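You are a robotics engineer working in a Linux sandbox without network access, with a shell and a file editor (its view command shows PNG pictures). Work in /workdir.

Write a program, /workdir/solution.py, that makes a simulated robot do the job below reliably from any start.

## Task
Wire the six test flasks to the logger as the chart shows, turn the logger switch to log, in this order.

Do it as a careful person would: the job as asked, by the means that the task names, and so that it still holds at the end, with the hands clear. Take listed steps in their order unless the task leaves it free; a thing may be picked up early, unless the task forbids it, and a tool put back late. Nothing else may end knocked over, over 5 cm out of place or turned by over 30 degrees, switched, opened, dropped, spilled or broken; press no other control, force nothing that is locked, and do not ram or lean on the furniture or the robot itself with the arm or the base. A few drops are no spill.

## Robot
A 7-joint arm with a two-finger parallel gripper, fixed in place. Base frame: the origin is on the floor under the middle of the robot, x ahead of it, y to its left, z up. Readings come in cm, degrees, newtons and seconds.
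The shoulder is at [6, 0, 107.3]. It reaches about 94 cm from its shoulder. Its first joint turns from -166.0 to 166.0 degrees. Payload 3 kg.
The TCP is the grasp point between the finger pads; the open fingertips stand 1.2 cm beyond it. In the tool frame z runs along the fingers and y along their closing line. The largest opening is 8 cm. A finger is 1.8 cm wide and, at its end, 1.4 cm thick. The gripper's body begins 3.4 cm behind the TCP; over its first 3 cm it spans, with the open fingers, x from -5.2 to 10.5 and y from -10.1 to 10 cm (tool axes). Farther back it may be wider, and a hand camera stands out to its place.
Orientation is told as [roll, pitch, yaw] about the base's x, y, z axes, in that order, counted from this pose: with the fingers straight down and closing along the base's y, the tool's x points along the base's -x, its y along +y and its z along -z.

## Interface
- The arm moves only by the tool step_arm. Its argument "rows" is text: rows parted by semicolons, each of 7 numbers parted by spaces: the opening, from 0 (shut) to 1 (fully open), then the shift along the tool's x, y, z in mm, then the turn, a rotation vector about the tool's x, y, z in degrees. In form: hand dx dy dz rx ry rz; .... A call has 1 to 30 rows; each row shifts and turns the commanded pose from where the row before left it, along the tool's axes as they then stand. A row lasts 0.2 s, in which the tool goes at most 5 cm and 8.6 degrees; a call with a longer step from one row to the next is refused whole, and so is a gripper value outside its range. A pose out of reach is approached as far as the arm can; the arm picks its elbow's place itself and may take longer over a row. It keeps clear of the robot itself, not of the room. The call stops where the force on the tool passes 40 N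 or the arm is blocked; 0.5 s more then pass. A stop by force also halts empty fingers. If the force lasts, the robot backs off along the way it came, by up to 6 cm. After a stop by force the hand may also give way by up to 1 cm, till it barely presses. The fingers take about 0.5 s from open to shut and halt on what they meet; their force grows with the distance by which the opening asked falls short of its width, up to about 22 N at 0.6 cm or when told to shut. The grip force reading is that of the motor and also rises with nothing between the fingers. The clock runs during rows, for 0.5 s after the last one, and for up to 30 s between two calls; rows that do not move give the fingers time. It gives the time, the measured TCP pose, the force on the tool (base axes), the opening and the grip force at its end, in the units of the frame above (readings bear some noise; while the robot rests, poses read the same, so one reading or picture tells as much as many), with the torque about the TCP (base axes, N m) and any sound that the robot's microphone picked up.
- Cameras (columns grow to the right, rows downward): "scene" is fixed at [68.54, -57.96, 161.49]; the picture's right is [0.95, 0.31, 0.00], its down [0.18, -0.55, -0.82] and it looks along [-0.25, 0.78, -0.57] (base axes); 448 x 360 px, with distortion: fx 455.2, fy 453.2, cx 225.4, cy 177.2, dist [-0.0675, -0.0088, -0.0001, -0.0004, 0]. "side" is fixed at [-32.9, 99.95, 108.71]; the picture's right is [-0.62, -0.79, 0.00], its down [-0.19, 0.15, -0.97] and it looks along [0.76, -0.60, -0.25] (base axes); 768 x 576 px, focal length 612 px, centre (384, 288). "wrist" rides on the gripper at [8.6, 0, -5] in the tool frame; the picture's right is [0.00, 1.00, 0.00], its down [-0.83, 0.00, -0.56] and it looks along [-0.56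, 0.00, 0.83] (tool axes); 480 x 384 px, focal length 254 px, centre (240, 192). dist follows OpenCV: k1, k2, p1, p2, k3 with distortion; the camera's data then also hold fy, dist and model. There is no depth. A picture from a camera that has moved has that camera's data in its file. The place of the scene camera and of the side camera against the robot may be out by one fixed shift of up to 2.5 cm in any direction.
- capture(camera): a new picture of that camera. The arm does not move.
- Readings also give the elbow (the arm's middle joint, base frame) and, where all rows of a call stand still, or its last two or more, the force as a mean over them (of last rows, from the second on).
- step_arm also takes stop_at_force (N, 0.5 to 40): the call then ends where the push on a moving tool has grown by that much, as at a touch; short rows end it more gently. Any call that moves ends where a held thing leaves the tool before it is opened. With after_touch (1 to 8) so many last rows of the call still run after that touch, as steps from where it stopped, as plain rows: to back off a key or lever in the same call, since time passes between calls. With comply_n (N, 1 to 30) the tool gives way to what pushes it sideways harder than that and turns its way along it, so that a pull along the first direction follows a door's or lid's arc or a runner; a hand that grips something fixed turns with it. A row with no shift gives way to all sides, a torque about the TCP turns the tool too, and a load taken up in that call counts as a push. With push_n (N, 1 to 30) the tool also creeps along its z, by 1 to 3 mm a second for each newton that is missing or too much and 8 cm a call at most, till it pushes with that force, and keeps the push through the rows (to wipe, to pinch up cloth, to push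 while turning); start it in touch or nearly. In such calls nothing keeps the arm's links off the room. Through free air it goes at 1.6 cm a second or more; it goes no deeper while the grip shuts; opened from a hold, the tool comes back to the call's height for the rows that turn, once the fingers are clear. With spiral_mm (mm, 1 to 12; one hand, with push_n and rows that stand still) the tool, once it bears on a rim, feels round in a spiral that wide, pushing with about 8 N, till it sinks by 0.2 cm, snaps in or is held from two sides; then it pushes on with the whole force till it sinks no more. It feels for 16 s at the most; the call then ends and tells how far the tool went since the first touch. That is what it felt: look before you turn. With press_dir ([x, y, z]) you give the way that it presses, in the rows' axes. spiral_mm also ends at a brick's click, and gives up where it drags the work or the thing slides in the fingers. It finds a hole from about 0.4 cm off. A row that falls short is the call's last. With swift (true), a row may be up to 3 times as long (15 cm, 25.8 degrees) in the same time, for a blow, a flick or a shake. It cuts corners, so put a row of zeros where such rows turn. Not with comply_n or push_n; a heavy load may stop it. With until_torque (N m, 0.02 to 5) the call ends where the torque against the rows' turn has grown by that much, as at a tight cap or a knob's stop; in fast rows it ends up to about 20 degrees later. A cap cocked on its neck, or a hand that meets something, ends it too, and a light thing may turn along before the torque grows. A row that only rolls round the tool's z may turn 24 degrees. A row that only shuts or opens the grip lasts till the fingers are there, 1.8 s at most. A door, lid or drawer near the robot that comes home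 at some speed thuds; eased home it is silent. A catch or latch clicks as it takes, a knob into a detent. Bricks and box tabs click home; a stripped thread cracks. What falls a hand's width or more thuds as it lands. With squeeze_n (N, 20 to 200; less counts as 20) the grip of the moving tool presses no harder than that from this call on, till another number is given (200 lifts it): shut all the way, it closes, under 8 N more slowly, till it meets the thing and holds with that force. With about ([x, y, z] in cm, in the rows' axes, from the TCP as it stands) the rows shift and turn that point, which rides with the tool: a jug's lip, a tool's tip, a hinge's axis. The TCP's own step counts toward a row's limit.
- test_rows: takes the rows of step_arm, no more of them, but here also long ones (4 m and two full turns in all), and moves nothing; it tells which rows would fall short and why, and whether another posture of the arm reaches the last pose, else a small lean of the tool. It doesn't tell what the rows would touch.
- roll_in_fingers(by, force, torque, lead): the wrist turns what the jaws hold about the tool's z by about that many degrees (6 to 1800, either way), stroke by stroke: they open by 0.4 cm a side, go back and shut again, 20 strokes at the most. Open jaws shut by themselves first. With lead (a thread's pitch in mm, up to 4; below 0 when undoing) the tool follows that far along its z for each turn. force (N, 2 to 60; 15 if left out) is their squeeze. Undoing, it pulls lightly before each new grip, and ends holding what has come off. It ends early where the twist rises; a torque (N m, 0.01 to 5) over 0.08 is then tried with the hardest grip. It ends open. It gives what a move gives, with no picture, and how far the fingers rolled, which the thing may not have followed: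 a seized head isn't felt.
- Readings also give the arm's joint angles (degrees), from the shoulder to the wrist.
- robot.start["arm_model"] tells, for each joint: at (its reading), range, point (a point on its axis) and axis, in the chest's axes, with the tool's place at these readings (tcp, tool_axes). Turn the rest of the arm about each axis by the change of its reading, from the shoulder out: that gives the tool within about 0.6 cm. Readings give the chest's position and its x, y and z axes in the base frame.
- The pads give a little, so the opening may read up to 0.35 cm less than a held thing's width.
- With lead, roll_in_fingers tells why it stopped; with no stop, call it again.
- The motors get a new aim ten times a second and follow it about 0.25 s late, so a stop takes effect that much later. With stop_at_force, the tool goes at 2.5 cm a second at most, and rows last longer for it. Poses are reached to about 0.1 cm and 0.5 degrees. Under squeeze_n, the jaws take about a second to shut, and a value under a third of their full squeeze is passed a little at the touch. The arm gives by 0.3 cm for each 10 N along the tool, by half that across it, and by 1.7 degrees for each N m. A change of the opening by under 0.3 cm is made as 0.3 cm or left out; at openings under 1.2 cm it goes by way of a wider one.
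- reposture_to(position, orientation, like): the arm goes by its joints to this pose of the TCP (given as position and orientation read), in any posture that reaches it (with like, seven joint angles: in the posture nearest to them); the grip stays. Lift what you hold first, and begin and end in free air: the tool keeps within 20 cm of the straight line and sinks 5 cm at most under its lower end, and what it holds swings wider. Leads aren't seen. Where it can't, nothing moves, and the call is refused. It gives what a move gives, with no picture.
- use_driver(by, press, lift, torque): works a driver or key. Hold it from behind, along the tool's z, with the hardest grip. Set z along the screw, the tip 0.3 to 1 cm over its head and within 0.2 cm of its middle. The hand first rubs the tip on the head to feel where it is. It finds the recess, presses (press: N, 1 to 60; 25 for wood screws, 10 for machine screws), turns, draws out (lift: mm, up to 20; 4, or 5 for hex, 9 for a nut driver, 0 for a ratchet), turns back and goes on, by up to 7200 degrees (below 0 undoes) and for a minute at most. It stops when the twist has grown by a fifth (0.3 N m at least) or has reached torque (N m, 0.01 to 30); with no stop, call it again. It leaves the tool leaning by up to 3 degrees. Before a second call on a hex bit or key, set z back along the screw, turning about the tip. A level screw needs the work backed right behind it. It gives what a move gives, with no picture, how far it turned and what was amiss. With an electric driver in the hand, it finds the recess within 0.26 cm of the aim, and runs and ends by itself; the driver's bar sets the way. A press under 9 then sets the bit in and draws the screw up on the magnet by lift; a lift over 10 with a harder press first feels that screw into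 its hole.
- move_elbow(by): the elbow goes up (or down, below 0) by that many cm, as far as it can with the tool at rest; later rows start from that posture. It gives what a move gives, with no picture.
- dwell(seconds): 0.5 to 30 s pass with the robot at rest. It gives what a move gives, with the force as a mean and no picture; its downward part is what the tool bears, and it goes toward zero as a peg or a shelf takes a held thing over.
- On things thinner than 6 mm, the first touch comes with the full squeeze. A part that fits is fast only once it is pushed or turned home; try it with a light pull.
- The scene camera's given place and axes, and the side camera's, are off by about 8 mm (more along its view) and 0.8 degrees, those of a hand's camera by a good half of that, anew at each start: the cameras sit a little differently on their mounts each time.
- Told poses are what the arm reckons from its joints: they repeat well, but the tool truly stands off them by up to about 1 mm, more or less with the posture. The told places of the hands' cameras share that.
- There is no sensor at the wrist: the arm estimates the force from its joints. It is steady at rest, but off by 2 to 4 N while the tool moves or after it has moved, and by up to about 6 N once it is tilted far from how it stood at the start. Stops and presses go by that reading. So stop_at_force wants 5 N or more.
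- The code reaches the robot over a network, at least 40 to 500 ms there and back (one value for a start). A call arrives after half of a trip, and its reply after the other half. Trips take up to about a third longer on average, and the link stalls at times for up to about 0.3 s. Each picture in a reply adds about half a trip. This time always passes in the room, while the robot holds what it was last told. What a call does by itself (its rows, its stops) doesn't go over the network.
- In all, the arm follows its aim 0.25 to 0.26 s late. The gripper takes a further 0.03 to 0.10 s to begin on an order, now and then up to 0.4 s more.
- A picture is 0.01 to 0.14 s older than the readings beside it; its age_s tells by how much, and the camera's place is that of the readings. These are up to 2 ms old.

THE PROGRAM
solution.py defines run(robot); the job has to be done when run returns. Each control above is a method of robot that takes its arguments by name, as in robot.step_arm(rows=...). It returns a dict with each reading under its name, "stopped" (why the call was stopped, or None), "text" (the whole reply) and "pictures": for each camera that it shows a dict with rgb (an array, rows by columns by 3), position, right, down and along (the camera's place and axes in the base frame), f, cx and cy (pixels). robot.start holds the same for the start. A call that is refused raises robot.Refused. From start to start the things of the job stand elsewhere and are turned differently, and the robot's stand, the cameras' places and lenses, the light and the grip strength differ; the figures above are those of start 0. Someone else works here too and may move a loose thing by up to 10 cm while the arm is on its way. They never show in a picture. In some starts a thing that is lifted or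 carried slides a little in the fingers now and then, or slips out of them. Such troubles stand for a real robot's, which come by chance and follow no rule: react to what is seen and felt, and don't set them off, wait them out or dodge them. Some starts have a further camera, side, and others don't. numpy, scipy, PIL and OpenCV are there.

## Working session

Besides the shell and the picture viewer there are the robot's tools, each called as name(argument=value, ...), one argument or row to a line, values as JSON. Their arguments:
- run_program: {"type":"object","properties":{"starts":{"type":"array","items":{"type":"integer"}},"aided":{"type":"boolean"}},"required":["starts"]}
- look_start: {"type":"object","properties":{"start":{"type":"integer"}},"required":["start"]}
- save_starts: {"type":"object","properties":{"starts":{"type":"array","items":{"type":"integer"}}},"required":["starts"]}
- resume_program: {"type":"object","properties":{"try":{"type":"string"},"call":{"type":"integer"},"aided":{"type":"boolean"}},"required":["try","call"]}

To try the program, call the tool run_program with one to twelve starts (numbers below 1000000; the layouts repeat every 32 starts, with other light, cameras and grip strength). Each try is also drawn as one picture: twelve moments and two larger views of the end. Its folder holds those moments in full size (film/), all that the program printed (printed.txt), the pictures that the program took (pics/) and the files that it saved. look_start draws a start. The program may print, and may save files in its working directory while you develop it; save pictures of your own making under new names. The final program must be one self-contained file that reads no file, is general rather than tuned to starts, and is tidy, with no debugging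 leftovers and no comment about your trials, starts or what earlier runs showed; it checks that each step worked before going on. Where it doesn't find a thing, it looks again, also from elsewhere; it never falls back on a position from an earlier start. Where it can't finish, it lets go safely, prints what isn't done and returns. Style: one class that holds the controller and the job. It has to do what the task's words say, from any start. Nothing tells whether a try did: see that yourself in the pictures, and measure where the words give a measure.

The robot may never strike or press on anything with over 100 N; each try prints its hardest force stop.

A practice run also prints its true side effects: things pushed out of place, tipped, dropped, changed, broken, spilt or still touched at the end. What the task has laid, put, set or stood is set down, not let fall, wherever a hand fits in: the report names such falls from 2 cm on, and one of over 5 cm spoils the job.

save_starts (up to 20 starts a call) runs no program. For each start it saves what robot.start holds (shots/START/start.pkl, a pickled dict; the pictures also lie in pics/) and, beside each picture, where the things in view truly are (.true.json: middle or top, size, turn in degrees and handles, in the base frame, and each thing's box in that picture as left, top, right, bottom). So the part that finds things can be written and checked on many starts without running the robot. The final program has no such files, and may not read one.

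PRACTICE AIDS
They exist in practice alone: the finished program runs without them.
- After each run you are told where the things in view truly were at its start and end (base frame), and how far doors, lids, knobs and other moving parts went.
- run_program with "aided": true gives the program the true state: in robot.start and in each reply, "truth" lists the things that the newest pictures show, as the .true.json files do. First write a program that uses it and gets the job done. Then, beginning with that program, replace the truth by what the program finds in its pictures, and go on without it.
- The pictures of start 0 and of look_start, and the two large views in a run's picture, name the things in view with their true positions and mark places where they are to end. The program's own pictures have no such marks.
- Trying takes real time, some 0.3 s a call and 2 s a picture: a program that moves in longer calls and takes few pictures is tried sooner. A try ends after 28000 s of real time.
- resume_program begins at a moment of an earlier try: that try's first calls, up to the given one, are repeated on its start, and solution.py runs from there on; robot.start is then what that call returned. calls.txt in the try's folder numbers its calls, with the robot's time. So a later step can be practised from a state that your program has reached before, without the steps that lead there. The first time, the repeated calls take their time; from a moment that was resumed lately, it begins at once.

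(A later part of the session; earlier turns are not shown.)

```bash
cd /workdir; cat src/60_job.py src/dev.py src/main_job.py
```

```text
    # ---------------------------------------------------------------- handling plugs

    def travel(self, place, axes):
        """Goes to a pose above the rig by way of free air."""
        here, held = self.tool()
        way = [(here - held[:, 2] * (20 - here[2]) / -held[2, 2], held)] if here[2] < 19 else []
        self.move(*way, (place, axes), settle=True)

    def hover(self, place, axes, opening):
        """Goes to just above a pose on the bench and gives the picture from there, or None if stopped."""
        self.opening = opening
        if self.move((place - 15 * axes[:, 2], axes)) and self.move((place - 5 * axes[:, 2], axes), step=2, settle=True):
            return self.paint(self.look())
        return None

    def seize(self, place, axes, width):
        """Lowers the open fingers to a pose and shuts them. Tells whether they hold a thing of some width."""
        opening = self.opening
        self.move((place - 3.5 * axes[:, 2], axes), step=2)
        self.move((place, axes), step=0.5, stop_at_force=8, settle=True)
        dbg('  down', self.tool()[0] - place, self.reading['force'])
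        if self.tool()[0][2] < place[2] + 0.35 and abs(self.grip(0) - width) < 0.2:
            return True
        dbg('  BAD GRIP', self.reading['grip_width'], self.tool()[0][2] - place[2])
        self.grip(opening)
        return False

    def pick(self, plug, grip):
        """Takes a plug from the bench. Gives its middle in tool axes, or None if it was not got."""
        pose, view = plug.pose, self.hover(*self.grip_pose(plug.pose, grip), grip.opening)
        close = view and self.read_plug(view, plug.colour, pose, 12)
        dbg('  hover', len(self.robot.log), close and (close.pose - plug.pose)[[0, 1, 3]], close and close.score)
        if close and abs(wrap(close.pose[3] - pose[3])) < 30:
            ahead, aside, _ = (close.pose[:3] - pose[:3]) @ turn('z', pose[3])
            pose = np.r_[self.along(pose, np.clip(ahead, -0.3, 0.3), aside), pose[3] + wrap(close.pose[3] - pose[3]) / 2, 0, 0]
        if view and self.coverage(view, plug.colour, pose) > 0.4 and self.seize(*self.grip_pose(pose, grip), self.GRIPPED):
            place, axes = self.tool()
            return (pose[:3] - place) @ axes * [1, 0, 1]
        self.missed.append((plug.colour, plug.pose[:3]))
        return None

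    def pick_cable(self, colour, pinch):
        """Takes a cable from the bench. Tells whether it was got."""
        axes = self.hand(pinch.pose[3], pinch.tilt)
        view = self.hover(np.r_[pinch.pose[:2], self.PINCH_Z], axes, self.PINCH_OPENING)
        if view:
            asides = np.arange(-2, 2.01, 0.1)
            points = np.array([[self.along(pinch.pose, ahead, aside) for ahead in (-0.5, 0, 0.5)] for aside in asides])
            found = ndimage.gaussian_filter1d(sample(view.colour[colour], self.project(view, points)).mean(1), 1.5)
            best = np.argmax(found - 0.1 * np.abs(asides))
            dbg('  pinch', len(self.robot.log), asides[best], found[best])
            if found[best] > 0.3 and self.seize(np.r_[points[best, 1, :2], self.PINCH_Z], axes, self.PINCHED):
                return True
        self.missed.append((colour, pinch.pose[:3]))
        return False

    def release(self):
        """Opens the fingers and draws them clear."""
        self.aim = self.measured()
        self.grip(min(self.reading['grip_width'] + 1, 8))
        place, axes = self.tool()
        self.move((place - 3 * axes[:, 2], axes), step=1.5)

    def put_down(self, spot, tilt):
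        """Lays the held plug on the bench at a spot, pointing at the rig."""
        here, held = self.tool()
        axes = self.hand(0, tilt)
        self.move((np.r_[min(here[0] - 1, -8), here[1], max(here[2], 5)], held), (np.r_[spot[:2] + [1, 0], 5], axes), step=2)
        self.move((np.r_[spot[:2], self.GRIP_Z + 0.1], axes), step=0.5, stop_at_force=8)
        self.release()

    def relocate(self, view, plug, trails, by_cable=False):
        """Moves a plug to a free place, by its body or else by its cable. Tells whether it was tried."""
        if self.moves[plug.colour] >= 6:
            return False
        grip, pinch = None if by_cable else self.best_grip(view, plug), self.best_pinch(view, plug)
        if grip and grip.cost + self.pinned(view, plug) < (0.3 + pinch.cost if pinch else self.UNSAFE):
            spot = self.parking_place(view, plug, trails, 0)
            dbg('  PARK', plug.colour, plug.pose[[0, 1, 3]], spot[:2], grip.cost, pinch and pinch.cost)
            if self.pick(plug, grip) is not None:
                self.put_down(spot + [grip.ahead, 0, 0], grip.tilt)
        elif pinch:
            spot = self.parking_place(view, plug, trails, pinch.behind)
            dbg('  TOW', plug.colour, plug.pose[[0, 1, 3]], spot[:2], pinch.pose[[0, 1, 3]], pinch.behind, pinch.cost, grip and grip.cost)
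            if self.pick_cable(plug.colour, pinch):
                self.tow(plug, pinch, spot)
        else:
            return False
        self.moves[plug.colour] += 1
        return True

    def tow(self, plug, pinch, spot):
        """Draws a plug along behind its held cable: first out the way the cable runs, then to a spot."""
        here, held = self.tool()
        axes, height = self.hand(180 * pinch.flipped), self.PINCH_Z + 1.6
        out = here + 4 * (1 if pinch.flipped else -1) * turn('z', pinch.pose[3])[:, 0]
        end = np.clip(spot[0] - pinch.behind, self.EDGE + 1.5, -16)
        self.move((np.r_[here[:2], height], held), (np.r_[np.clip(out[0], self.EDGE, here[0]), out[1], height], held),
                  (np.r_[min(end + 5, -15), spot[1], height], axes), (np.r_[end, spot[1], self.PINCH_Z + 0.4], axes),
                  step=1.2, swing=5)
        dbg('  towed', self.reading['grip_width'], self.reading['force'])
        self.look()  # dev
        self.release()

    def plug_in(self, socket, held, tilt):
        """Carries the held plug to a socket and pushes it home. Tells whether it was heard to snap in."""
        def pose(out, up=0):
            axes = self.hand(0, tilt, roll)
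            return socket.place + [-self.PLUG[0] - out, 0, up] - axes @ held, axes

        roll = self.roll_for(socket, tilt)[0]
        here, axes = self.tool()
        lifted = here - 5 * axes[:, 2]
        over, level = pose(4, 3)
        self.move((lifted, axes), (np.r_[min(lifted[0], -10), (lifted[1] + over[1]) / 2, over[2]], level), (over, level), step=3)
        for _ in range(3):
            if not self.move(pose(3.2), step=1.5, settle=True) or abs(self.reading['grip_width'] - self.GRIPPED) > 0.25:
                dbg('  LOST', self.reading['grip_width'])
                return False
            place, axes = self.tool()
            believed = np.r_[place + axes @ held, 0, 0, roll]
            seen, score = self.fit_held(self.look(), believed)
            dbg('  held', len(self.robot.log), (seen - believed)[[0, 1, 2, 4]], score, self.reading['grip_width'], np.rint(self.reading['joint angles']))
            held, tilt = (seen[:3] - place) @ axes * [1, 0, 1], tilt - seen[4]
            if not -3 < tilt < 30 or self.headroom(*pose(0)) < -0.2:
                dbg('  ASKEW', tilt, self.headroom(*pose(0)))
                return False
            self.heard.clear()
            self.move(pose(2.0), step=1, settle=True)
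            self.move(pose(-0.9), step=0.2, stop_at_force=20)
            dbg('  push', self.tool()[0] - pose(0)[0], self.reading['force'], self.reading.get('heard'))
            if 'snap' not in self.heard and self.reading['grip_width'] > 1:
                self.send([(np.zeros(3), np.zeros(3))] * 5, push_n=20, spiral_mm=4, press_dir=level[0].tolist())
                dbg('  SPIRAL', self.tool()[0] - pose(0)[0], self.reading['force'], self.reading.get('heard'))
                self.aim = self.measured()
            if 'snap' in self.heard:
                return True
            self.shift([-2, 0, 0], step=0.5)
        return False

    # ---------------------------------------------------------------- the job

    def fill(self, option):
        """Tries to put a plug into its socket; if that fails, the plug is laid down again."""
        socket, plug, grip = option.socket, option.plug, option.grip
        dbg('--', plug.colour, socket.name, 'try', socket.tries, {k: round(float(v), 2) for k, v in vars(grip).items()}, 'harm %.2f' % option.harm)
        socket.tries += 1
        held = self.pick(plug, grip)
        if held is not None:
            socket.filled = self.plug_in(socket, held, grip.tilt)
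            if socket.filled or self.reading['grip_width'] < 0.15:
                self.release()
            else:
                self.put_down(np.r_[min(plug.pose[0], -11), plug.pose[1]], grip.tilt)
        return True

    def advance(self, sockets):
        """Does one step towards filling some sockets: plugs one in, or moves a plug that is hard to get
        at or in the way. Looks from one place after another till a plug shows."""
        side = np.mean([socket.place[1] for socket in sockets])
        views = []
        for place, tilt in sorted(self.LOOKOUTS, key=lambda lookout: (lookout[1], abs(lookout[0][1] - side))):
            view = self.survey(place, tilt)
            views.append(view)
            options, steps = list(filter(None, (self.assess(view, socket) for socket in sockets))), []
            for option in options:
                if option.grip.cost < self.UNSAFE:
                    steps.append((option.delay + option.trouble + option.harm, partial(self.fill, option)))
                plug, effort = (option.victim, option.trouble) if option.harm > option.trouble else (option.plug, 0)
                effort += 0.65 + 0.6 * self.pinned(view, plug) + 0.2 * self.moves[plug.colour]
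                trails = [other.trail for other in options if other.plug is not plug]
                steps.append((option.delay + effort, partial(self.relocate, view, plug, trails)))
            if any(step() for _, step in sorted(steps, key=lambda step: step[0])):
                return
        socket = min(sockets, key=lambda socket: socket.tries)
        socket.tries += 1
        ends = sorted(((view, self.loose_end(view, socket)) for view in views[:3]), key=lambda end: -len(end[1].cable))
        dbg('  UNSEEN', socket.colour, [len(end.cable) for _, end in ends])
        any(self.relocate(view, end, [], by_cable=True) for view, end in ends)

    def inspect(self, group):
        side = np.mean([socket.place[1] for socket in group])
        self.opening = 8
        self.travel((-9, side, 24), self.hand(0, 5))
        self.move(((-5, side, group[0].place[2] + 10), self.hand(0, 0)), settle=True)
        view = self.paint(self.look())
        dbg('inspect', len(self.robot.log), [round(float(self.coverage(view, s.colour, np.r_[s.place - [1.5, 0, 0], 0, 0, 0])), 2) for s in group])

    def switch_to_log(self):
        """Turns the knob a quarter turn clockwise. The hand leans away from the chart behind it."""
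        def axes(angle):
            return turn('y', -10) @ self.hand(angle)

        self.opening = 3
        self.travel(self.KNOB + [-4, 0, 12], axes(0))
        self.move((self.KNOB + [-0.6, 0, 3], axes(0)))
        self.move((self.KNOB + [-0.2, 0, 0], axes(0)), step=0.6, stop_at_force=8, settle=True)
        width = self.grip(0)
        self.move(*((self.KNOB + [-0.2, 0, 0], axes(-angle)) for angle in range(6, 97, 6)), until_torque=0.6)
        dbg('knob', width, self.reading.get('heard'), self.reading['grip_width'], self.reading['force'], self.reading['moment'], self.reading['orientation'], self.reading['joint angles'])
        self.aim = self.measured()
        self.grip(3)
        place, held = self.tool()
        self.move((place + [-1, 0, 5], held), (place + [-8, 0, 12], held))
        self.move(((0, 0, 20), self.hand(0, 0)), settle=True)
        self.look()

    def work(self):
        self.sockets = self.read_chart(self.find_rig()[1][0])
        groups = [[socket for socket in self.sockets if np.sign(round(socket.place[1] / 30)) == side] for side in (0, 1, -1)]
        for group in groups:
            while sockets := [socket for socket in group if not socket.filled and socket.tries < 5]:
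                self.advance(sockets)
        for group in groups:
            self.inspect(group)
        dbg('RESULT', [socket.name for socket in self.sockets if not socket.filled], 'tries', sum(socket.tries for socket in self.sockets), 'moves', sum(self.moves.values()))
        self.switch_to_log()


class Recorder:
    """Development only: records every call and reply."""
    def __init__(self, robot):
        self._r = robot; self.start = robot.start; self.Refused = robot.Refused; self.log = []
    def __getattr__(self, name):
        def call(**k):
            try:
                r = getattr(self._r, name)(**k)
            except self._r.Refused as e:
                self.log.append((name, k, ('refused', str(e)))); raise
            self.log.append((name, k, r))
            if r.get('stopped'): dbg('   [stop #%d]' % len(self.log), r['stopped'][:70])
            return r
        return call
    def save(self):
        import pickle, gzip
        with gzip.open('log.pkl.gz', 'wb', compresslevel=1) as f:
            pickle.dump((self.start, self.log), f)


_DBG = []
def dbg(*a):
    if not _DBG: _DBG.append(open('dbg.txt', 'w'))
    print(*[np.round(x, 2) if isinstance(x, (np.ndarray, float)) else x for x in a], file=_DBG[0], flush=True)

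def run(robot):
    rec = Recorder(robot)
    try:
        Wirer(rec).work()
    finally:
        rec.save()
```

```bash
cd /workdir; cat src/30_rig.py src/35_chart.py
```

```text
    # ---------------------------------------------------------------- finding the rig

    def set_rig(self, pose):
        self.origin, self.axes = np.array(pose[:3], float), turn('z', pose[3])

    def rig_pose(self):
        return np.r_[self.origin, np.degrees(np.arctan2(self.axes[1, 0], self.axes[0, 0]))]

    def guess_rig(self, views):
        """The rig's pose, to a few cm: where its blue, light, dark and wooden parts fit best."""
        flasks, corners = self.FLASKS[:, 1], [-41, -33, -24, -16, 16, 24, 33, 41]
        parts = [(0, 2.0, np.r_[grid([-2.5], range(-40, 41, 5), [0]), grid([-1.2], range(-10, 11, 5), [0])]),
                 (0, 1.0, grid([-12, -20], range(-40, 41, 10), [0])),
                 (0, 0.5, grid([1, 6], [-44, 44], [0])),
                 (1, 2.0, np.r_[grid([1.5, 10.5], [-11.5, -6, 0, 6, 11.5], [8.2]),
                                grid([0], [-11.5, -4, 4, 11.5], [1.5])]),
                 (1, 1.0, grid([3], flasks, [8.5])),
                 (2, 2.0, np.r_[grid([1.2, 3.5], flasks, [17]), grid([2], flasks, [14])]),
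                 (2, 0.4, grid([6], [0], [9.5])),
                 (3, 1.0, grid([-0.8], corners, [0.8]))]
        points = np.vstack([p for _, _, p in parts])
        kinds = np.concatenate([[kind] * len(p) for kind, _, p in parts])
        weights = np.concatenate([[weight / len(p)] * len(p) for _, weight, p in parts])

        def materials(view, blur):
            log = np.log(view.rgb + 4)
            cold, level = log[..., 2] - log[..., 0], log.mean(2) - np.median(log.mean(2))
            return cv2.GaussianBlur(np.dstack([
                ramp(cold, 0.05, 0.2) * ramp(level, -1, -0.7),
                ramp(level, 0.1, 0.4) * ramp(np.abs(cold + 0.1), 0.45, 0.3),
                ramp(level, -0.25, -0.55) * ramp(np.abs(cold), 0.5, 0.35),
                ramp(cold, -0.4, -0.6)]), (0, 0), blur)

        def score(poses, maps):
            cos, sin = np.cos(np.radians(poses[:, 3:])), np.sin(np.radians(poses[:, 3:]))
            placed = poses[:, None, :3] + np.stack([cos * points[:, 0] - sin * points[:, 1],
                                                    sin * points[:, 0] + cos * points[:, 1],
                                                    0 * cos + points[:, 2]], -1)
            total = 0
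            for view, found in zip(views, maps):
                uv = self.project(view, (placed - self.origin) @ self.axes)
                seen = self.inside(view, uv)
                pixel = np.rint(uv * seen[..., None]).astype(int)
                total = total + ((found[pixel[..., 1], pixel[..., 0], kinds] - 0.4) * seen) @ weights
            return total

        ahead, aside, yaw = grid(np.arange(45, 96, 2.5), np.arange(-35, 36, 2.5), np.arange(-90, 91, 4)).T
        cos, sin = np.cos(np.radians(yaw)), np.sin(np.radians(yaw))
        poses = np.c_[ahead * cos - aside * sin, ahead * sin + aside * cos, 0 * yaw + self.BENCH_HEIGHT, yaw]
        maps = [materials(view, 3) for view in views]
        scores = np.concatenate([score(part, maps) for part in np.array_split(poses, 12)])
        poses = poses[np.argsort(-scores)[:30]]
        maps, random = [materials(view, 1.2) for view in views], np.random.default_rng(0)
        for spread in (1.5, 1, 0.7, 0.5, 0.3):
            near = np.repeat(poses, 30, 0) + random.normal(size=(900, 4)) * spread * [1, 1, 0, 1.5]
            poses = np.vstack([poses, near])
            poses = poses[np.argsort(-score(poses, maps))[:30]]
        return poses[:10].mean(0)

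    @staticmethod
    def dot_map(view, radius):
        """How much darker each spot of this radius is than all of its surroundings."""
        smooth = cv2.GaussianBlur(view.grey, (0, 0), max(0.35 * radius, 0.5))
        reach = 1.7 * radius + 1.2
        rows, columns = np.mgrid[-int(reach) - 1:int(reach) + 2, -int(reach) - 1:int(reach) + 2]
        around = cv2.erode(smooth, (np.abs(np.hypot(rows, columns) - reach) < 0.6).astype(np.uint8))
        return (around - smooth) / (around + 8)

    @staticmethod
    def dot_centre(view, uv, radius):
        """The middle of a dark spot to a fraction of a pixel."""
        reach = int(1.6 * radius + 2)
        rows, columns = np.mgrid[-reach:reach + 1, -reach:reach + 1]
        offsets = np.dstack([columns, rows]).astype(float)
        for _ in range(4):
            patch = sample(view.grey, uv + offsets)
            dark = np.maximum(0.5 * (np.percentile(patch, 60) + patch.min()) + 2 - patch, 0)
            dark *= np.hypot(rows, columns) < 1.5 * radius + 1
            uv = uv + np.tensordot(dark, offsets, 2) / max(dark.sum(), 1e-6)
        return uv

    def find_channels(self, view, slack):
        """Pixel places of the logger's six sockets, sought within slack cm of where they are believed to be."""
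        radius = 0.25 * self.pixels_per_cm(view, self.CHANNELS.mean(0))
        dots = self.dot_map(view, radius)
        rows, columns = np.nonzero((dots > 0.06) & (dots >= cv2.dilate(dots, np.ones((5, 5), np.uint8))))
        uv, strength = np.c_[columns, rows].astype(float), dots[rows, columns]
        places = self.on_plane(view, uv, 2, self.CHANNELS[0, 2])
        ends = [np.flatnonzero(np.linalg.norm(places - end, axis=1) < slack) for end in self.CHANNELS[[0, -1]]]
        best, best_score = None, 0
        for first in ends[0]:
            for last in ends[1]:
                if abs(np.linalg.norm(places[first] - places[last]) - 20) > 2:
                    continue
                gaps = np.linalg.norm(np.linspace(places[first], places[last], 6)[:, None] - places, axis=2)
                chosen = gaps.argmin(1)
                score = np.sum(strength[chosen] * ramp(gaps.min(1), 0.6, 0.1))
                if gaps.min(1).max() < 0.4 and score > best_score:
                    best, best_score = chosen, score
        return None if best is None else np.array([self.dot_centre(view, uv[k], radius) for k in best])

    def pad_edges(self, view):
        """Points on the edges between the dark pads and the light fingers, in the rig frame, each
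        with a point just beside it on the light side."""
        points = []
        for side in (-1, 1):
            points += [(0.84, side * (view.width / 2 + 0.795), z) for z in np.linspace(-0.4, 0.7, 12)]
            points += [(x, side * (view.width / 2 + 0.675), -0.55) for x in np.linspace(-0.65, 0.65, 12)]
        points = np.array(points)
        ways = np.tile(np.repeat([[0, 0, 0.1], [0.1, 0, 0]], 12, 0), (2, 1))
        place, axes = self.tool_of(view)
        points, ways = place + points @ axes.T, ways @ axes.T
        along = self.project(view, points + ways) - self.project(view, points)
        normals = along[:, ::-1] * [1, -1] / np.linalg.norm(along, axis=1, keepdims=True)
        return points, normals * (np.sign(normals[:, 0]) * np.repeat([-1, 1], 24))[:, None]

    def find_pads(self, view):
        """Where the pads' edges lie in a picture: pixel places and the edges' normals."""
        points, normals = self.pad_edges(view)
        log = cv2.GaussianBlur(np.log(view.grey + 8), (0, 0), 0.8)
        best = np.zeros(3)
        for steps in (np.arange(-1.3, 1.31, 0.1), np.arange(-0.1, 0.11, 0.025)):
            shifts = best + grid(steps, steps, steps)
            uv = self.project(view, points + shifts[:, None])
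            contrast = np.minimum(sample(log, uv + 2 * normals) - sample(log, uv - 2 * normals), 0.7)
            best = shifts[contrast.sum(1).argmax()]
        uv, across = self.project(view, points + best), np.arange(-4, 4.1, 0.25)
        slope = np.gradient(sample(view.grey, uv[:, None] + across[:, None] * normals[:, None]), axis=1)
        slope = np.maximum(slope - 0.3 * slope.max(1, keepdims=True), 0) + 1e-9
        return uv + normals * (slope @ across / slope.sum(1))[:, None], normals

    def adjust(self, sightings, pads):
        """Fits the rig's pose and the wrist camera's mounting error to all that was seen."""
        def misfit(values):
            self.set_rig(values[:4])
            self.mount = values[4:]
            parts = [(self.project(view, self.CHANNELS) - uv).ravel() for view, uv in sightings]
            for view, (uv, normals) in pads:
                parts.append(((self.project(view, self.pad_edges(view)[0]) - uv) * normals).sum(1))
            return np.concatenate(parts + [self.mount * 0.4, [0.1 * (values[2] - self.BENCH_HEIGHT)]])

        fit = least_squares(misfit, np.r_[self.rig_pose(), self.mount], loss='soft_l1', f_scale=0.5)
        return np.sqrt(np.mean(misfit(fit.x) ** 2))

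    def find_rig(self):
        """Locates the rig and calibrates the wrist camera on the logger's sockets and the finger pads."""
        views = [self.view(self.robot.start['pictures'][name], name == 'wrist') for name in ('scene', 'wrist')]
        stations = [((-12, 0, 22), 0, 20), ((-8, 0, 13), 0, 18), ((-9, 6, 17), -20, 8),
                    ((-9, -6, 17), 20, 8), ((-6, 0, 21), 0, 8)]
        self.grip(8)
        for attempt in range(4):
            self.set_rig(self.guess_rig(views))
            sightings, pads = [], []
            for place, yaw, tilt in stations:
                back = [-2 * attempt, 3 * (attempt % 2), attempt] if not sightings else np.zeros(3)
                self.move((np.add(place, back), self.hand(yaw, tilt)))
                view = self.look()
                uv = self.find_channels(view, 2 if sightings else 8)
                if uv is not None:
                    sightings.append((view, uv))
                    if len(pads) < 3:
                        pads.append((view, self.find_pads(view)))
                    error = self.adjust(sightings, pads)
                elif not sightings:
                    break
            if len(sightings) >= 3 and error < 1:
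                return sightings
            self.mount = np.zeros(6)
            self.move(((-25, 10 * (-1) ** attempt, 38), self.hand()))
            views = [self.look('scene'), self.look()]
        raise Stuck('the logger was not found')


    # ---------------------------------------------------------------- reading the chart

    @staticmethod
    def glyph(patch):
        """The largest dark mark that lies whole in a patch, cut out and brought to one size."""
        dark = np.percentile(patch, 70, axis=1, keepdims=True) - patch
        dark = np.clip(dark / (dark.max() + 1e-6), 0, 1)
        for level in (0.4, 0.55, 0.7):
            labels, _ = ndimage.label(dark > level)
            sizes = np.bincount(labels.ravel())
            sizes[np.r_[0, labels[0], labels[-1], labels[:, 0], labels[:, -1]]] = 0
            if sizes.max() > 80:
                box = ndimage.find_objects(labels)[sizes.argmax() - 1]
                mark = cv2.GaussianBlur(cv2.resize(dark[box], (15, 20), interpolation=cv2.INTER_AREA), (0, 0), 0.8)
                return (mark - mark.mean()).ravel() / (mark.std() * 300 ** 0.5 + 1e-9)
        return np.zeros(300)

    def label(self, view, socket, light):
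        """The glyph that is printed above a socket."""
        ups, sides = np.mgrid[3.2:0.4:-0.05, 1.6:-1.6:-0.05]
        patch = sample(view.grey, self.project(view, socket + np.dstack([0 * ups, sides, ups])))
        return self.glyph(-patch if light else patch)

    def swatches(self, view):
        """The chart's coloured bars by name: each one's middle and its length along the row, in pixels."""
        rgb = cv2.GaussianBlur(view.rgb, (0, 0), 0.7)
        ink = rgb / (cv2.morphologyEx(rgb, cv2.MORPH_CLOSE, np.ones((25, 5))) + 1)
        labels, _ = ndimage.label(ndimage.binary_opening(np.ptp(ink, axis=2) > 0.2, np.ones((5, 5))))
        bars = []
        for k in 1 + np.flatnonzero(np.bincount(labels.ravel())[1:] > 250):
            pixels = np.argwhere(labels == k)[:, ::-1]
            spreads, ways = np.linalg.eigh(np.cov(pixels.T))
            width, length = np.sqrt(12 * spreads)
            if 4 < length / width < 10 and len(pixels) > 0.9 * width * length and abs(ways[0, 1]) > 0.9:
                bars.append((pixels.mean(0), -length * ways[:, 1] * np.sign(ways[0, 1]), np.median(ink[labels == k], 0)))
        names = [name for name in self.COLOURS if name != 'white']
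        if len(bars) < len(names):
            return {}
        seen = np.array([colour for _, _, colour in bars])
        known = np.array([self.COLOURS[name] for name in names]) / self.COLOURS['white']
        likeness = (known / np.linalg.norm(known, axis=1)[:, None]) @ (seen / np.linalg.norm(seen, axis=1)[:, None]).T
        return {names[i]: bars[k][:2] for i, k in zip(*linear_sum_assignment(-likeness))}

    def match_rows(self, view, letters, digits):
        """Reads the chart in one picture. Gives each colour's flask and channel, or None if unsure."""
        bars = self.swatches(view)
        if not bars:
            return None
        middles = np.array(sorted((middle for middle, _ in bars.values()), key=lambda middle: middle[1]))
        gaps = np.linalg.norm(np.diff(middles, axis=0), axis=1)
        up, widest = np.median(np.diff(middles, axis=0), 0), gaps.argmax()
        blanks = [middles[0] - up, middles[-1] + up] if gaps.max() < 1.5 * gaps.min() else [middles[widest:widest + 2].mean(0)]
        ups, sides = np.mgrid[0.75:-0.75:-0.025, -0.5:0.5:0.01]
        for blank in blanks:
            rows = {**bars, 'white': (blank, np.mean([way for _, way in bars.values()], 0))}
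            orders = []
            for labels, column in ((letters, self.CHART_COLUMNS[0]), (digits, self.CHART_COLUMNS[1])):
                marks = [self.glyph(sample(view.grey, middle + (column + sides[..., None]) * way + ups[..., None] * up))
                         for middle, way in rows.values()]
                likeness = np.array(marks) @ np.array(labels).T
                order = linear_sum_assignment(-likeness)[1]
                if np.sum((likeness.argmax(1) == order) & (likeness.max(1) > 0.6)) >= 5:
                    orders.append(order)
            if len(orders) == 2:
                return {name: (flask, channel) for name, flask, channel in zip(rows, *orders)}
        return None

    def read_chart(self, logger_view):
        """Lists the twelve sockets, each with the colour of its lead. The chart's letters and digits
        are matched with those on the flasks and on the logger."""
        digits = [self.label(logger_view, socket, False) for socket in self.CHANNELS]
        for attempt in range(3):
            letters = []
            for rack in (self.FLASKS[:3], self.FLASKS[3:]):
                self.move(((-8 - attempt, rack[1, 1], 23 + attempt), self.hand(0, 25)), settle=True)
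                view = self.look()
                letters += [self.label(view, socket, True) for socket in rack]
            for place, tilt in (((-2, 0, 42), 26), ((-6, -5, 38), 34), ((0, 5, 46), 22)):
                self.move((np.add(place, [-attempt, 0, attempt]), self.hand(0, tilt)), settle=True)
                rows = self.match_rows(self.look(), letters, digits)
                dbg('chart', len(self.robot.log), rows and ' '.join('%s%d%d' % (c[0], f, k) for c, (f, k) in rows.items()))
                if rows:
                    return [SimpleNamespace(colour=colour, name=name, place=place, filled=False, tries=0)
                            for colour, (flask, channel) in rows.items()
                            for name, place in ((f'channel {channel + 1}', self.CHANNELS[channel]),
                                                (f'flask {"ABCDEF"[flask]}', self.FLASKS[flask]))]
            self.move(((-9 - attempt, 0, 24), self.hand(0, 10)), ((-9 - attempt, 0, 15), self.hand(0, 22)), settle=True)
            logger_view = self.look()
            digits = [self.label(logger_view, socket, False) for socket in self.CHANNELS]
            self.shift([0, 0, 9])
        raise Stuck('the chart could not be read')
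```

```bash
cd /workdir; cat src/40_plugs.py src/45_held.py src/47_cables.py; cat show.py summ.py rp.py
```

```text
    # ---------------------------------------------------------------- seeing plugs and cables

    def learn_bench(self, view):
        """Takes the bench's colour, against which all other colours are judged."""
        uv = self.project(view, grid(np.arange(-22, -2, 0.5), np.arange(-25, 25, 0.5), [0]))
        self.bench = np.median(sample(view.rgb, uv[self.inside(view, uv)]), 0)

    def paint(self, view):
        """Adds maps to a view: how much of each pixel has each lead's colour, and how much is black.
        A pixel is taken for a blend of one colour with the bench's, in more or less light."""
        def features(rgb, oddness):
            log = np.log(rgb + 25)
            return np.c_[log - 0.8 * log.mean(1, keepdims=True), oddness]

        tints = np.array([*self.COLOURS.values(), self.BLACK])
        kind, share, light = grid(range(len(tints)), np.linspace(0, 1, 11), np.linspace(-1.1, 0.3, 15)).T
        plain, tinted = (np.minimum((self.bench + 2) * tint * np.exp(light)[:, None] - 2, 255)
                         for tint in (1, tints[kind.astype(int)]))
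        blends = plain + (tinted - plain) * share[:, None]
        pixels = cv2.GaussianBlur(view.rgb, (0, 0), 0.7).reshape(-1, 3)
        oddness = np.maximum(-0.06 * light, 0.25 * light)
        nearest = cKDTree(features(blends, oddness)).query(features(pixels, 0 * pixels[:, 0]))[1]
        kind, share = (values[nearest].reshape(view.grey.shape) for values in (kind, share))
        votes = [cv2.GaussianBlur(share ** 2 * (kind == k), (0, 0), 0.9) for k in range(len(tints))]
        kind, share = np.argmax(votes, 0), np.float32(ramp(share, 0.25, 0.75))
        *maps, view.black = (share * (kind == k) for k in range(len(tints)))
        view.colour, view.leads = dict(zip(self.COLOURS, maps)), sum(maps)
        return view

    def outline(self, view, centres, axes):
        """Pixel places, outward normals and weights along the outlines of plug bodies in several poses."""
        half = self.PLUG - self.PLUG_ROUNDING
        signs = np.array([np.roll([0, first, second], k) for k, count in enumerate((7, 3, 3))
                          for first in (-1, 1) for second in (-1, 1) for _ in range(count)])
        spread = np.concatenate([np.tile(np.linspace(-1, 1, 2 * count + 1)[1::2], 4) for count in (7, 3, 3)])
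        ways = 1 - np.abs(signs)
        points = centres[:, None] + np.einsum('nij,kj->nki', axes, (signs + ways * spread[:, None]) * half)
        uv = self.project(view, points)
        along = self.project(view, points + 0.1 * np.einsum('nij,kj->nki', axes, ways)) - uv
        length = np.linalg.norm(along, axis=2) + 1e-9
        normals = along[..., ::-1] * [1, -1] / length[..., None]
        normals *= np.sign(((uv - self.project(view, centres)[:, None]) * normals).sum(2, keepdims=True))
        eye = np.einsum('ni,nij->nj', self.camera(view)[0] - centres, axes)
        on_outline = (signs * eye[:, None] > half).sum(2) == 1
        uv = uv + normals * self.PLUG_ROUNDING * self.pixels_per_cm(view, centres[0])
        return uv, normals, on_outline * length * self.inside(view, uv, 1)

    def plug_scores(self, view, colour, poses, reach):
        """How well plugs in these poses (x, y, z, yaw, pitch, roll) fit the edges of a colour."""
        uv, normals, weights = self.outline(view, poses[:, :3], self.plug_axes(poses))
        found = view.colour[colour]
        contrast = sum(sample(found, uv - k * reach * normals) - sample(found, uv + k * reach * normals)
                       for k in (0.4, 1))
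        return (contrast * weights).sum(1) / (2 * weights.sum(1) + 1e-9)

    @staticmethod
    def plug_axes(poses):
        return Rotation.from_euler('ZYX', poses[..., 3:] * [1, -1, 1], degrees=True).as_matrix()

    def fit_plug(self, view, colour, pose, spread):
        """The plug pose near a given one that fits best, and its score; spread is how far to search."""
        random, scale = np.random.default_rng(0), self.pixels_per_cm(view, pose[:3])
        poses = np.array([pose], float)
        for shrink in (1, 0.5, 0.25, 0.12, 0.06, 0.03):
            tried = poses[random.integers(len(poses), size=260)]
            poses = np.vstack([poses, tried + random.uniform(-1, 1, tried.shape) * spread * shrink])
            scores = self.plug_scores(view, colour, poses, max(0.45 * shrink * scale, 1.8))
            poses = poses[np.argsort(-scores)[:6]]
        return poses[0], scores.max()

    def open_bench(self, view, points):
        """Which points are over the bench, beside the rig, and in plain sight of the camera."""
        on_rig = np.all((points[..., None, :] > self.SOLIDS[:, 0] - 0.2) & (points[..., None, :] < self.SOLIDS[:, 1] + 0.2), -1)
        return (~on_rig.any(-1) & (points[..., 0] > self.EDGE) & ((points[..., 0] < 0) | (np.abs(points[..., 1]) > 42))
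                & self.inside(view, self.project(view, points), 2) & ~self.hidden(view, points))

    def loose_plugs(self, view, colours):
        """The plugs of some colours that lie on the bench in a picture."""
        xs, ys = np.arange(self.EDGE, 8, 0.2), np.arange(-56, 56, 0.2)
        cells = grid(xs, ys, [self.PLUG[2]]).reshape(len(xs), len(ys), 3)
        uv, usable, plugs = self.project(view, cells), self.open_bench(view, cells), []
        for colour in colours:
            found = sample(view.colour[colour], uv) * usable
            for socket in self.sockets:
                if socket.filled and socket.colour == colour:
                    for behind in self.on_plane(view, self.project(view, socket.place - grid([1, 2.5, 4, 5.5], [0], [0])), 2, self.PLUG[2]):
                        found[np.linalg.norm(cells - behind, axis=2) < 1.5] = 0
            blobs = cv2.GaussianBlur(found, (0, 0), 3.2)
            peaks = (blobs > 0.3) & (blobs >= cv2.dilate(blobs, np.ones((9, 9))))
            found = [self.read_plug(view, colour, np.r_[centre, 0, 0, 0], 90)
                     for centre in cells[peaks][np.argsort(-blobs[peaks])[:6]]]
            for plug in sorted(filter(None, found), key=lambda plug: -plug.score):
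                if all(np.linalg.norm(plug.pose[:3] - other.pose[:3]) > 1.2 for other in plugs):
                    plugs.append(plug)
        return plugs

    def coverage(self, view, colour, pose):
        """How much of a plug's body in some pose shows a colour."""
        body = pose[:3] + grid([-1.1, -0.4, 0.4, 1.1], [-0.4, 0.4], [0.2]) @ self.plug_axes(pose).T
        return sample(view.colour[colour], self.project(view, body)).mean()

    def read_plug(self, view, colour, pose, swing):
        """The plug that lies near a pose, turned by swing at most, or None. Its black sleeve and its
        cable tell the tail from the pin."""
        pose, score = self.fit_plug(view, colour, pose, np.array([0.8, 0.8, 0, swing, 0, 0]))
        way, tails = self.plug_axes(pose)[:, 0], []
        for sense in (1, -1):
            sleeve, cable = (self.project(view, pose[:3] - sense * np.outer(along, way))
                             for along in ([2.0, 2.2, 2.4], [3.0, 3.3, 3.6]))
            tails.append(ramp(sample(view.grey, sleeve) / self.bench.mean(), 0.95, 0.6).mean()
                         + sample(view.colour[colour], cable).mean())
        pose[3] = wrap(pose[3] + 180 * np.argmax(tails))
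        whole = self.inside(view, self.project(view, pose[:3] + np.outer([-2.6, 2.6], way)), 4).all()
        if whole and score > 0.4 and self.coverage(view, colour, pose) > 0.5 and max(tails) > 0.6:
            return SimpleNamespace(colour=colour, pose=pose, score=score)
        return None

    def hidden(self, view, points):
        """Which points lie behind the fingers in a wrist picture."""
        if not view.on_hand:
            return np.zeros(points.shape[:-1], bool)
        (place, axes), eye = self.tool_of(view), self.camera(view)[0]
        eye, local = (eye - place) @ axes, (points - place) @ axes
        reach = (eye[0] - 1.0) / np.maximum(eye[0] - local[..., 0], 1e-3)
        _, aside, along = np.moveaxis(eye + (local - eye) * reach[..., None], -1, 0)
        flare = np.maximum(-along, 0) * 0.9
        return (reach < 1) & (along < 1.7) & (np.abs(np.abs(aside) - view.width / 2 - 0.55 - flare / 2) < 1.1 + flare / 2)

    def held_edges(self, view, poses):
        """Pixel places and normals of the edges of a plug that is seen from behind and above: the two ends
        of its sleeve (the first twelve, with normals out of the black), the front of its top, its flanks
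        and its lower rear corners."""
        long, wide, high = self.PLUG - self.PLUG_ROUNDING
        arcs = [(x, radius * np.sin(a), radius * np.cos(a), 0, sense * np.cos(a), -sense * np.sin(a), 0)
                for (x, radius), sense in zip(self.SLEEVE, (1, -1)) for a in np.linspace(-1.1, 1.1, 6)]
        edges = [(long, y, high + 0.07, 0, 1, 0, 1) for y in np.linspace(-0.35, 0.35, 5)]
        for side in (-1, 1):
            edges += [(x, side * wide, high, -side, 0, 0, 1) for x in (-1.2, -0.8, -0.2)]
            edges += [(-long, side * wide, z, 0, 0, -side, 1) for z in (-0.35, -0.1, 0.15, 0.4)]
            edges += [(-long, side * wide, -high, 0, -1, -side * 0.6, 1)]
        points, axes = np.array(arcs + edges), self.plug_axes(poses).transpose(0, 2, 1)
        places = poses[:, None, :3] + points[:, :3] @ axes
        uv = self.project(view, places)
        along = self.project(view, places + 0.05 * points[:, 3:6] @ axes) - uv
        normals = along[..., ::-1] * [-1, 1] / np.linalg.norm(along, axis=2, keepdims=True)
        place, camera_axes = self.camera(view)
        scale = view.focal[0] / ((places - place) @ camera_axes[:, 2])
        return uv + normals * (self.PLUG_ROUNDING * points[:, 6] * scale)[..., None], normals

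    def fit_held(self, view, pose):
        """The pose of the plug between the fingers, sought near the one it is believed to have, and a score.
        The front edge is easily confused with shadows and print, so it counts only in the last fine steps."""
        def contrast(poses, reach):
            uv, normals = self.held_edges(view, poses)
            step = sample(image, uv + reach * normals) - sample(image, uv - reach * normals)
            strength = np.c_[step[:, :12].max(2).clip(0), np.linalg.norm(step[:, 12:], axis=2) / 1.5]
            strength[:, 12:17] *= reach <= 1
            return (strength / (strength + 1)).mean(1) - 0.01 * np.linalg.norm((poses - pose) / spread, axis=1)

        image = cv2.GaussianBlur(view.rgb + 15, (0, 0), 0.6) ** 0.5 / 6
        spread = np.array([0.5, 0.1, 0.3, 0.5, 10, 1])
        random, poses = np.random.default_rng(0), np.array([pose], float)
        for shrink, count, reach in ((2, 6000, 2.5), (0.5, 2400, 1.8), (0.25, 1200, 1.2), (0.1, 400, 1), (0.04, 300, 1)):
            tried = poses[random.integers(len(poses), size=count)]
            poses = np.vstack([poses, tried + random.uniform(-1, 1, tried.shape) * spread * shrink * [1, 1, 1, 0, 1, 0]])
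            scores = contrast(poses, reach)
            poses = poses[np.argsort(-scores)[:count // 80]]
        return poses[0], scores.max()

    def trace(self, view, colour, start, headings, length=45):
        """Follows a cable over the bench from a point, also where it passes under other leads. Gives
        points 0.5 cm apart."""
        own = cv2.GaussianBlur(view.colour[colour], (0, 0), 1.0)
        bends = np.array([-26, -15, -6, 0, 6, 15, 26])
        headings = np.array(headings, float)
        paths, gains = np.tile(np.r_[start[:2], self.CABLE], (len(headings), 1, 1)), np.zeros((len(headings), 1))
        for _ in range(2 * length):
            parents = np.repeat(np.arange(len(paths)), len(bends))
            bend = np.tile(bends, len(paths))
            headings = headings[parents] + bend
            points = paths[parents, -1] + 0.5 * np.c_[np.cos(np.radians(headings)), np.sin(np.radians(headings)), 0 * bend]
            uv = self.project(view, points)
            support = np.maximum(sample(own, uv), 0.25 * sample(view.leads, uv)) * self.inside(view, uv)
            total = gains[parents, -1] + support - 0.3 - (bend / 55) ** 2
            order = np.argsort(-total)
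            distinct = np.unique(np.rint(np.c_[points[:, :2] / 0.15, headings / 12][order]), axis=0, return_index=True)[1]
            kept = order[np.sort(distinct)[:120]]
            paths = np.hstack([paths[parents[kept]], points[kept, None]])
            headings, gains = headings[kept], np.c_[gains[parents[kept]], total[kept]]
        return paths[0, :gains[0].argmax() + 1]
import sys
from rp import *
# show.py out cols scale crop(x0,y0,x1,y1|-) run:call,call ...
out,cols,k,crop=sys.argv[1],int(sys.argv[2]),float(sys.argv[3]),sys.argv[4]
ims=[];labs=[]
for a in sys.argv[5:]:
    run,calls=a.split(':'); _,log=load(run)
    for c in calls.split(','):
        c=int(c)
        while log[c-1][0]!='capture': c+=1
        im=np.asarray(list(log[c-1][2]['pictures'].values())[0]['rgb'],np.uint8)[...,::-1]
        if crop!='-':
            x0,y0,x1,y1=map(int,crop.split(',')); im=im[y0:y1,x0:x1]
        ims.append(np.ascontiguousarray(im)); labs.append(run.split('start')[1]+':%d'%c)
cv2.imwrite(out,mont(ims,cols,k,labs))
import sys,glob,re
# summ.py run-number : one line a start plus anomalies
for d in sorted(glob.glob(f'runs/{sys.argv[1]}_start*'),key=lambda d:int(d.split('start')[1])):
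    L=[re.sub(' +',' ',l.rstrip()).replace('stopped in row ','').replace('the force on the tool passed its limit','F') for l in open(d+'/dbg.txt')]; out=[]; cur=''
    for l in L:
        if l.startswith('--'):
            cur='@%s '%last+' '.join(l.split()[1:6]).replace('channel ','').replace('flask ','').replace('try ','t'); m=re.search(r"'cost': ([\d.]+)",l)
            if m and float(m.group(1))>0.5: out.append(cur+' cost '+m.group(1))
        elif l.startswith('chart') and 'r01' not in l or l.startswith('chart') and set(l.split()[2:])!=set('r01 o54 y12 g20 b35 w43'.split()): out.append(l)
        elif re.match(r' (PARK|TOW|UNSEEN)',l): cur=' '.join(l.split()[:2]); out.append('@%s'%last+l[:100])
        elif l.startswith('survey'): last=l.split()[1]
        elif re.match(r' (BAD|LOST|SPIRAL|[A-Z]{3})',l): out.append(cur+':'+l[:70])
        elif l.startswith(' hover') and 'None' in l: out.append(cur+':'+l[:24])
        elif l.startswith(' [stop') and not re.search('changed by|sank|torque grew',l): out.append(cur+':'+l[:75])
        elif l.startswith('knob') and 'click' not in l: out.append(l[:90])
        elif l.startswith('inspect') and min(map(float,re.findall(r'\d\.\d+',l)))<0.8: out.append(l)
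    print(d.split('/')[1],[l for l in L if l.startswith('RESULT')], open(d+'/printed.txt').read().strip()[-200:])
    for o in out[:int(sys.argv[2]) if len(sys.argv)>2 else 12]: print('    ',o)
import pickle,gzip,numpy as np,cv2
from types import SimpleNamespace
from core import *
from mont import mont
def load(run): return pickle.load(gzip.open(f'runs/{run}/log.pkl.gz','rb'))
class End(BaseException): pass
class Replay:
    class Refused(Exception): pass
    def __init__(s,run): s.start,s.log=load(run); s.i=0
    def __getattr__(s,name):
        def call(**k):
            if s.i>=len(s.log): raise End('end of log')
            n,kk,r=s.log[s.i]
            if n!=name: raise End(f'diverged at {s.i}: {name} vs {n}')
            s.i+=1
            if isinstance(r,tuple): raise s.Refused(r[1])
            return r
        return call
def views(run,w=None):
    start,log=load(run); w=w or Wirer(SimpleNamespace(start=start)); out=[]
    for i,(n,k,r) in enumerate(log):
        if isinstance(r,tuple): continue
        if n=='capture':
            v=w.view(r['pictures'][k['camera']]); v.on_hand=k['camera']=='wrist'; v.call=i+1; v.truth=r.get('truth'); out.append(v)
        else: w.reading=r
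    return w,out
def calibrated(run):
    r=Replay(run); w=Wirer(r); w.sightings=w.find_rig(); n=r.i
    w,vs=views(run,w)
    return w,[v for v in vs if v.call>n]
def truth_plugs(s,w):
    import json
    seen={}
    for c in ['scene','wrist','side']:
        for th in json.load(open(f'shots/{s%32}/pics/000_{c}.true.json'))['things']:
            if 'plug' in th['name']: seen[tuple(th['centre'])]=(th['name'].split()[0],(np.array(th['centre'])-w.origin)@w.axes,wrap(th['yaw']+90-w.rig_pose()[3]))
    return list(seen.values())
def bgr(v): return np.ascontiguousarray(np.clip(v.rgb[...,::-1],0,255).astype(np.uint8))
PAL={'red':(0,0,255),'orange':(0,140,255),'yellow':(0,255,255),'green':(0,200,0),'blue':(255,60,0),'white':(255,255,255)}
def painted(v):
    im=np.full(v.rgb.shape,70.)*(1-v.black[...,None])
    for c,m in v.colour.items(): im=im*(1-m[...,None])+m[...,None]*np.array(PAL[c])
    return np.clip(im,0,255).astype(np.uint8)
def draw_plug(im,w,v,pose,col=(255,0,255),k=1):
    pose=np.array(pose,float)[None]; A=w.plug_axes(pose)
    uv,n,wt=w.outline(v,pose[:,:3],A)
    for p,q in zip(uv[0],wt[0]):
        if q>0: cv2.circle(im,tuple(np.rint(((p+.5)*k-.5)*16).astype(int)),8 if k<2 else 16,col,-1,cv2.LINE_AA,4)
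    a,b=w.project(v,pose[0,:3]+np.outer([1.5,3],A[0,:,0]))
    cv2.line(im,tuple(np.rint(((a+.5)*k-.5)*16).astype(int)),tuple(np.rint(((b+.5)*k-.5)*16).astype(int)),col,1,cv2.LINE_AA,4)
```

```bash
cd /workdir; ls runs | tail -20; grep -v '#v' runs/012_start6/dbg.txt | tail -75 | cut -c1-200
```

```text
009_start9
010_start7
010_start9
011_start0
011_start12
011_start13
011_start16
011_start18
011_start2
011_start23
011_start29
011_start30
011_start6
012_start0
012_start13
012_start16
012_start23
012_start29
012_start30
012_start6
survey 190 or(-6.1,-42.0,7)0.78 bl(-15.0,-26.3,-6)0.76 wh(-15.2,-38.1,-20)0.84
-- white flask E try 0 {'tilt': 12.0, 'ahead': -0.5, 'aside': 0.0, 'opening': 2.4, 'cost': 0.0} harm 0.00
  hover 193 [ 0.04 -0.12  0.6 ] 0.7
  down [-0.02 -0.03 -0.05] [-1.9, -2.5, 0.1]
  held 199 [-0.11 -0.11  0.07  0.41] 0.38 1.22 [ -3.  19.  36. 132. -22.  22.   6.]
   [stop #201] stopped in row 15: the force on the tool changed by as much as was ask
  push [-0.01  0.05  0.04] [-3.4, -2.4, -0.9] snap
survey 205 or(-9.3,-40.8,2)0.78 bl(-15.0,-26.3,-6)0.75
-- orange flask F try 0 {'tilt': 12.0, 'ahead': -0.5, 'aside': 0.0, 'opening': 2.4, 'cost': 0.07} harm 0.23
  hover 208 [ 0.15 -0.1   0.28] 0.62
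  down [0.04 0.03 0.04] [1.1, -0.6, 1.1]
  held 214 [ 0.03 -0.09  0.03  2.02] 0.37 1.22 [ -6.  21.  32. 128. -15.  24.  -9.]
   [stop #216] stopped in row 15: the force on the tool changed by as much as was ask
  push [0.04 0.09 0.01] [-3.2, -2.3, 2.8] snap
survey 220 
survey 222 bl(-14.9,-26.2,-4)0.50
  TOW blue [-14.88 -26.17  -3.6 ] [-10. -20.] [-19.44 -25.93 -21.61] 4.6 0.08 1.44
  pinch 225 0.0 0.79077375
  down [-0.01  0.02 -0.03] [1.3, 0.0, 0.5]
  towed 0.26 [-2.8, -1.1, 0.2]
survey 234 bl(-12.2,-20.5,19)0.79
  TOW blue [-12.23 -20.53  18.79] [-10. -16.] [-21.51 -19.88 133.56] 10.1 0.4 0.59
  pinch 237 -0.2 0.7230908
  down [-0.01  0.03 -0.04] [-1.1, -1.8, -0.2]
  towed 0.29 [0.3, -1.8, 0.5]
survey 247 bl(-11.2,-13.9,36)0.74
-- blue flask D try 0 {'tilt': 12.0, 'ahead': -0.5, 'aside': 0.0, 'opening': 2.4, 'cost': 0.29} harm 0.00
  hover 250 [ 0.04 -0.02  0.09] 0.72
  down [-7.66 -6.15  6.49] [-0.6, -1.4, 0.6]
  BAD GRIP 2.35 6.49
survey 255 bl(-11.2,-13.9,36)0.77
  TOW blue [-11.21 -13.88  35.87] [-10. -19.] [-19.3  -16.78 -13.63] 9.1 0.26 1.83
  pinch 258 0.0 0.6881104
  down [-0.19 -3.19  5.29] [-0.7, -1.3, 3.5]
  BAD GRIP 1.65 5.29
survey 263 bl(-11.2,-13.9,35)0.76
  TOW blue [-11.22 -13.92  35.22] [-10. -19.] [-21.52 -15.75 130.51] 11.6 0.37 1.79
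  pinch 266 -0.3 0.74569917
  down [ 0.03  0.03 -0.  ] [0.6, -0.9, 1.6]
  towed 0.32 [-0.6, -0.8, 2.0]
survey 276 bl(-11.9,-16.1,40)0.76
-- blue flask D try 1 {'tilt': 12.0, 'ahead': -0.5, 'aside': 0.0, 'opening': 2.4, 'cost': 0.29} harm 0.00
  hover 279 [ 0.01 -0.03  0.34] 0.76
  down [-7.83 -5.53  6.6 ] [-0.3, 0.6, 0.9]
  BAD GRIP 2.44 6.6
survey 284 bl(-11.8,-16.1,39)0.78
  TOW blue [-11.83 -16.11  38.73] [-10. -21.] [-20.65 -19.57  -9.27] 10.1 0.33 1.7
  pinch 287 0.0 0.71389073
  down [ 0.38 -1.97  5.28] [0.1, -0.1, 0.1]
  BAD GRIP 1.65 5.28
survey 292 bl(-11.9,-16.1,40)0.79
  TOW blue [-11.86 -16.09  39.77] [-10. -21.] [-22.61 -18.87 -41.54] 12.1 0.39 1.58
  pinch 295 0.0 0.7493107
  down [ 2.24 -2.46  5.3 ] [-2.4, -1.6, 2.5]
  BAD GRIP 1.57 5.3
survey 300 bl(-11.9,-16.1,40)0.78
-- blue flask D try 2 {'tilt': 12.0, 'ahead': -0.5, 'aside': 0.0, 'opening': 2.4, 'cost': 1.77} harm 0.00
  hover 303 [-0.01 -0.02 -0.76] 0.76
  down [-8.13 -4.57  4.8 ] [-0.5, -1.5, 2.2]
  BAD GRIP 2.44 4.8
survey 308 bl(-11.9,-16.1,40)0.78
-- blue flask D try 3 {'tilt': 12.0, 'ahead': -0.5, 'aside': 0.0, 'opening': 2.4, 'cost': 1.7} harm 0.00
  hover 311 [-0.02 -0.04 -0.17] 0.78
  down [-8.04 -4.26  5.72] [-1.7, -1.6, 2.2]
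  BAD GRIP 2.44 5.72
survey 316 bl(-11.8,-16.1,40)0.79
-- blue flask D try 4 {'tilt': 12.0, 'ahead': -0.5, 'aside': 0.0, 'opening': 2.4, 'cost': 1.7} harm 0.00
  hover 319 [-0.05 -0.01 -0.22] 0.78
  down [-8.06 -3.96  6.5 ] [-0.2, -0.1, 2.3]
  BAD GRIP 2.38 6.5
inspect 325 [0.0, 0.0, 0.0, 0.0, 0.0, 0.0]
inspect 328 [0.0, 0.0, 0.0]
inspect 331 [0.26, 0.0, 1.0]
RESULT ['flask D'] tries 16 moves 9
knob 0.0 None 0.0 [0.0, -0.2, 0.8] [0.18, 0.01, 0.05] [-5.9, 0.7, -51.6] [138.9, -98.9, -82.3, 140.0, -84.3, 104.0, -208.9]
```

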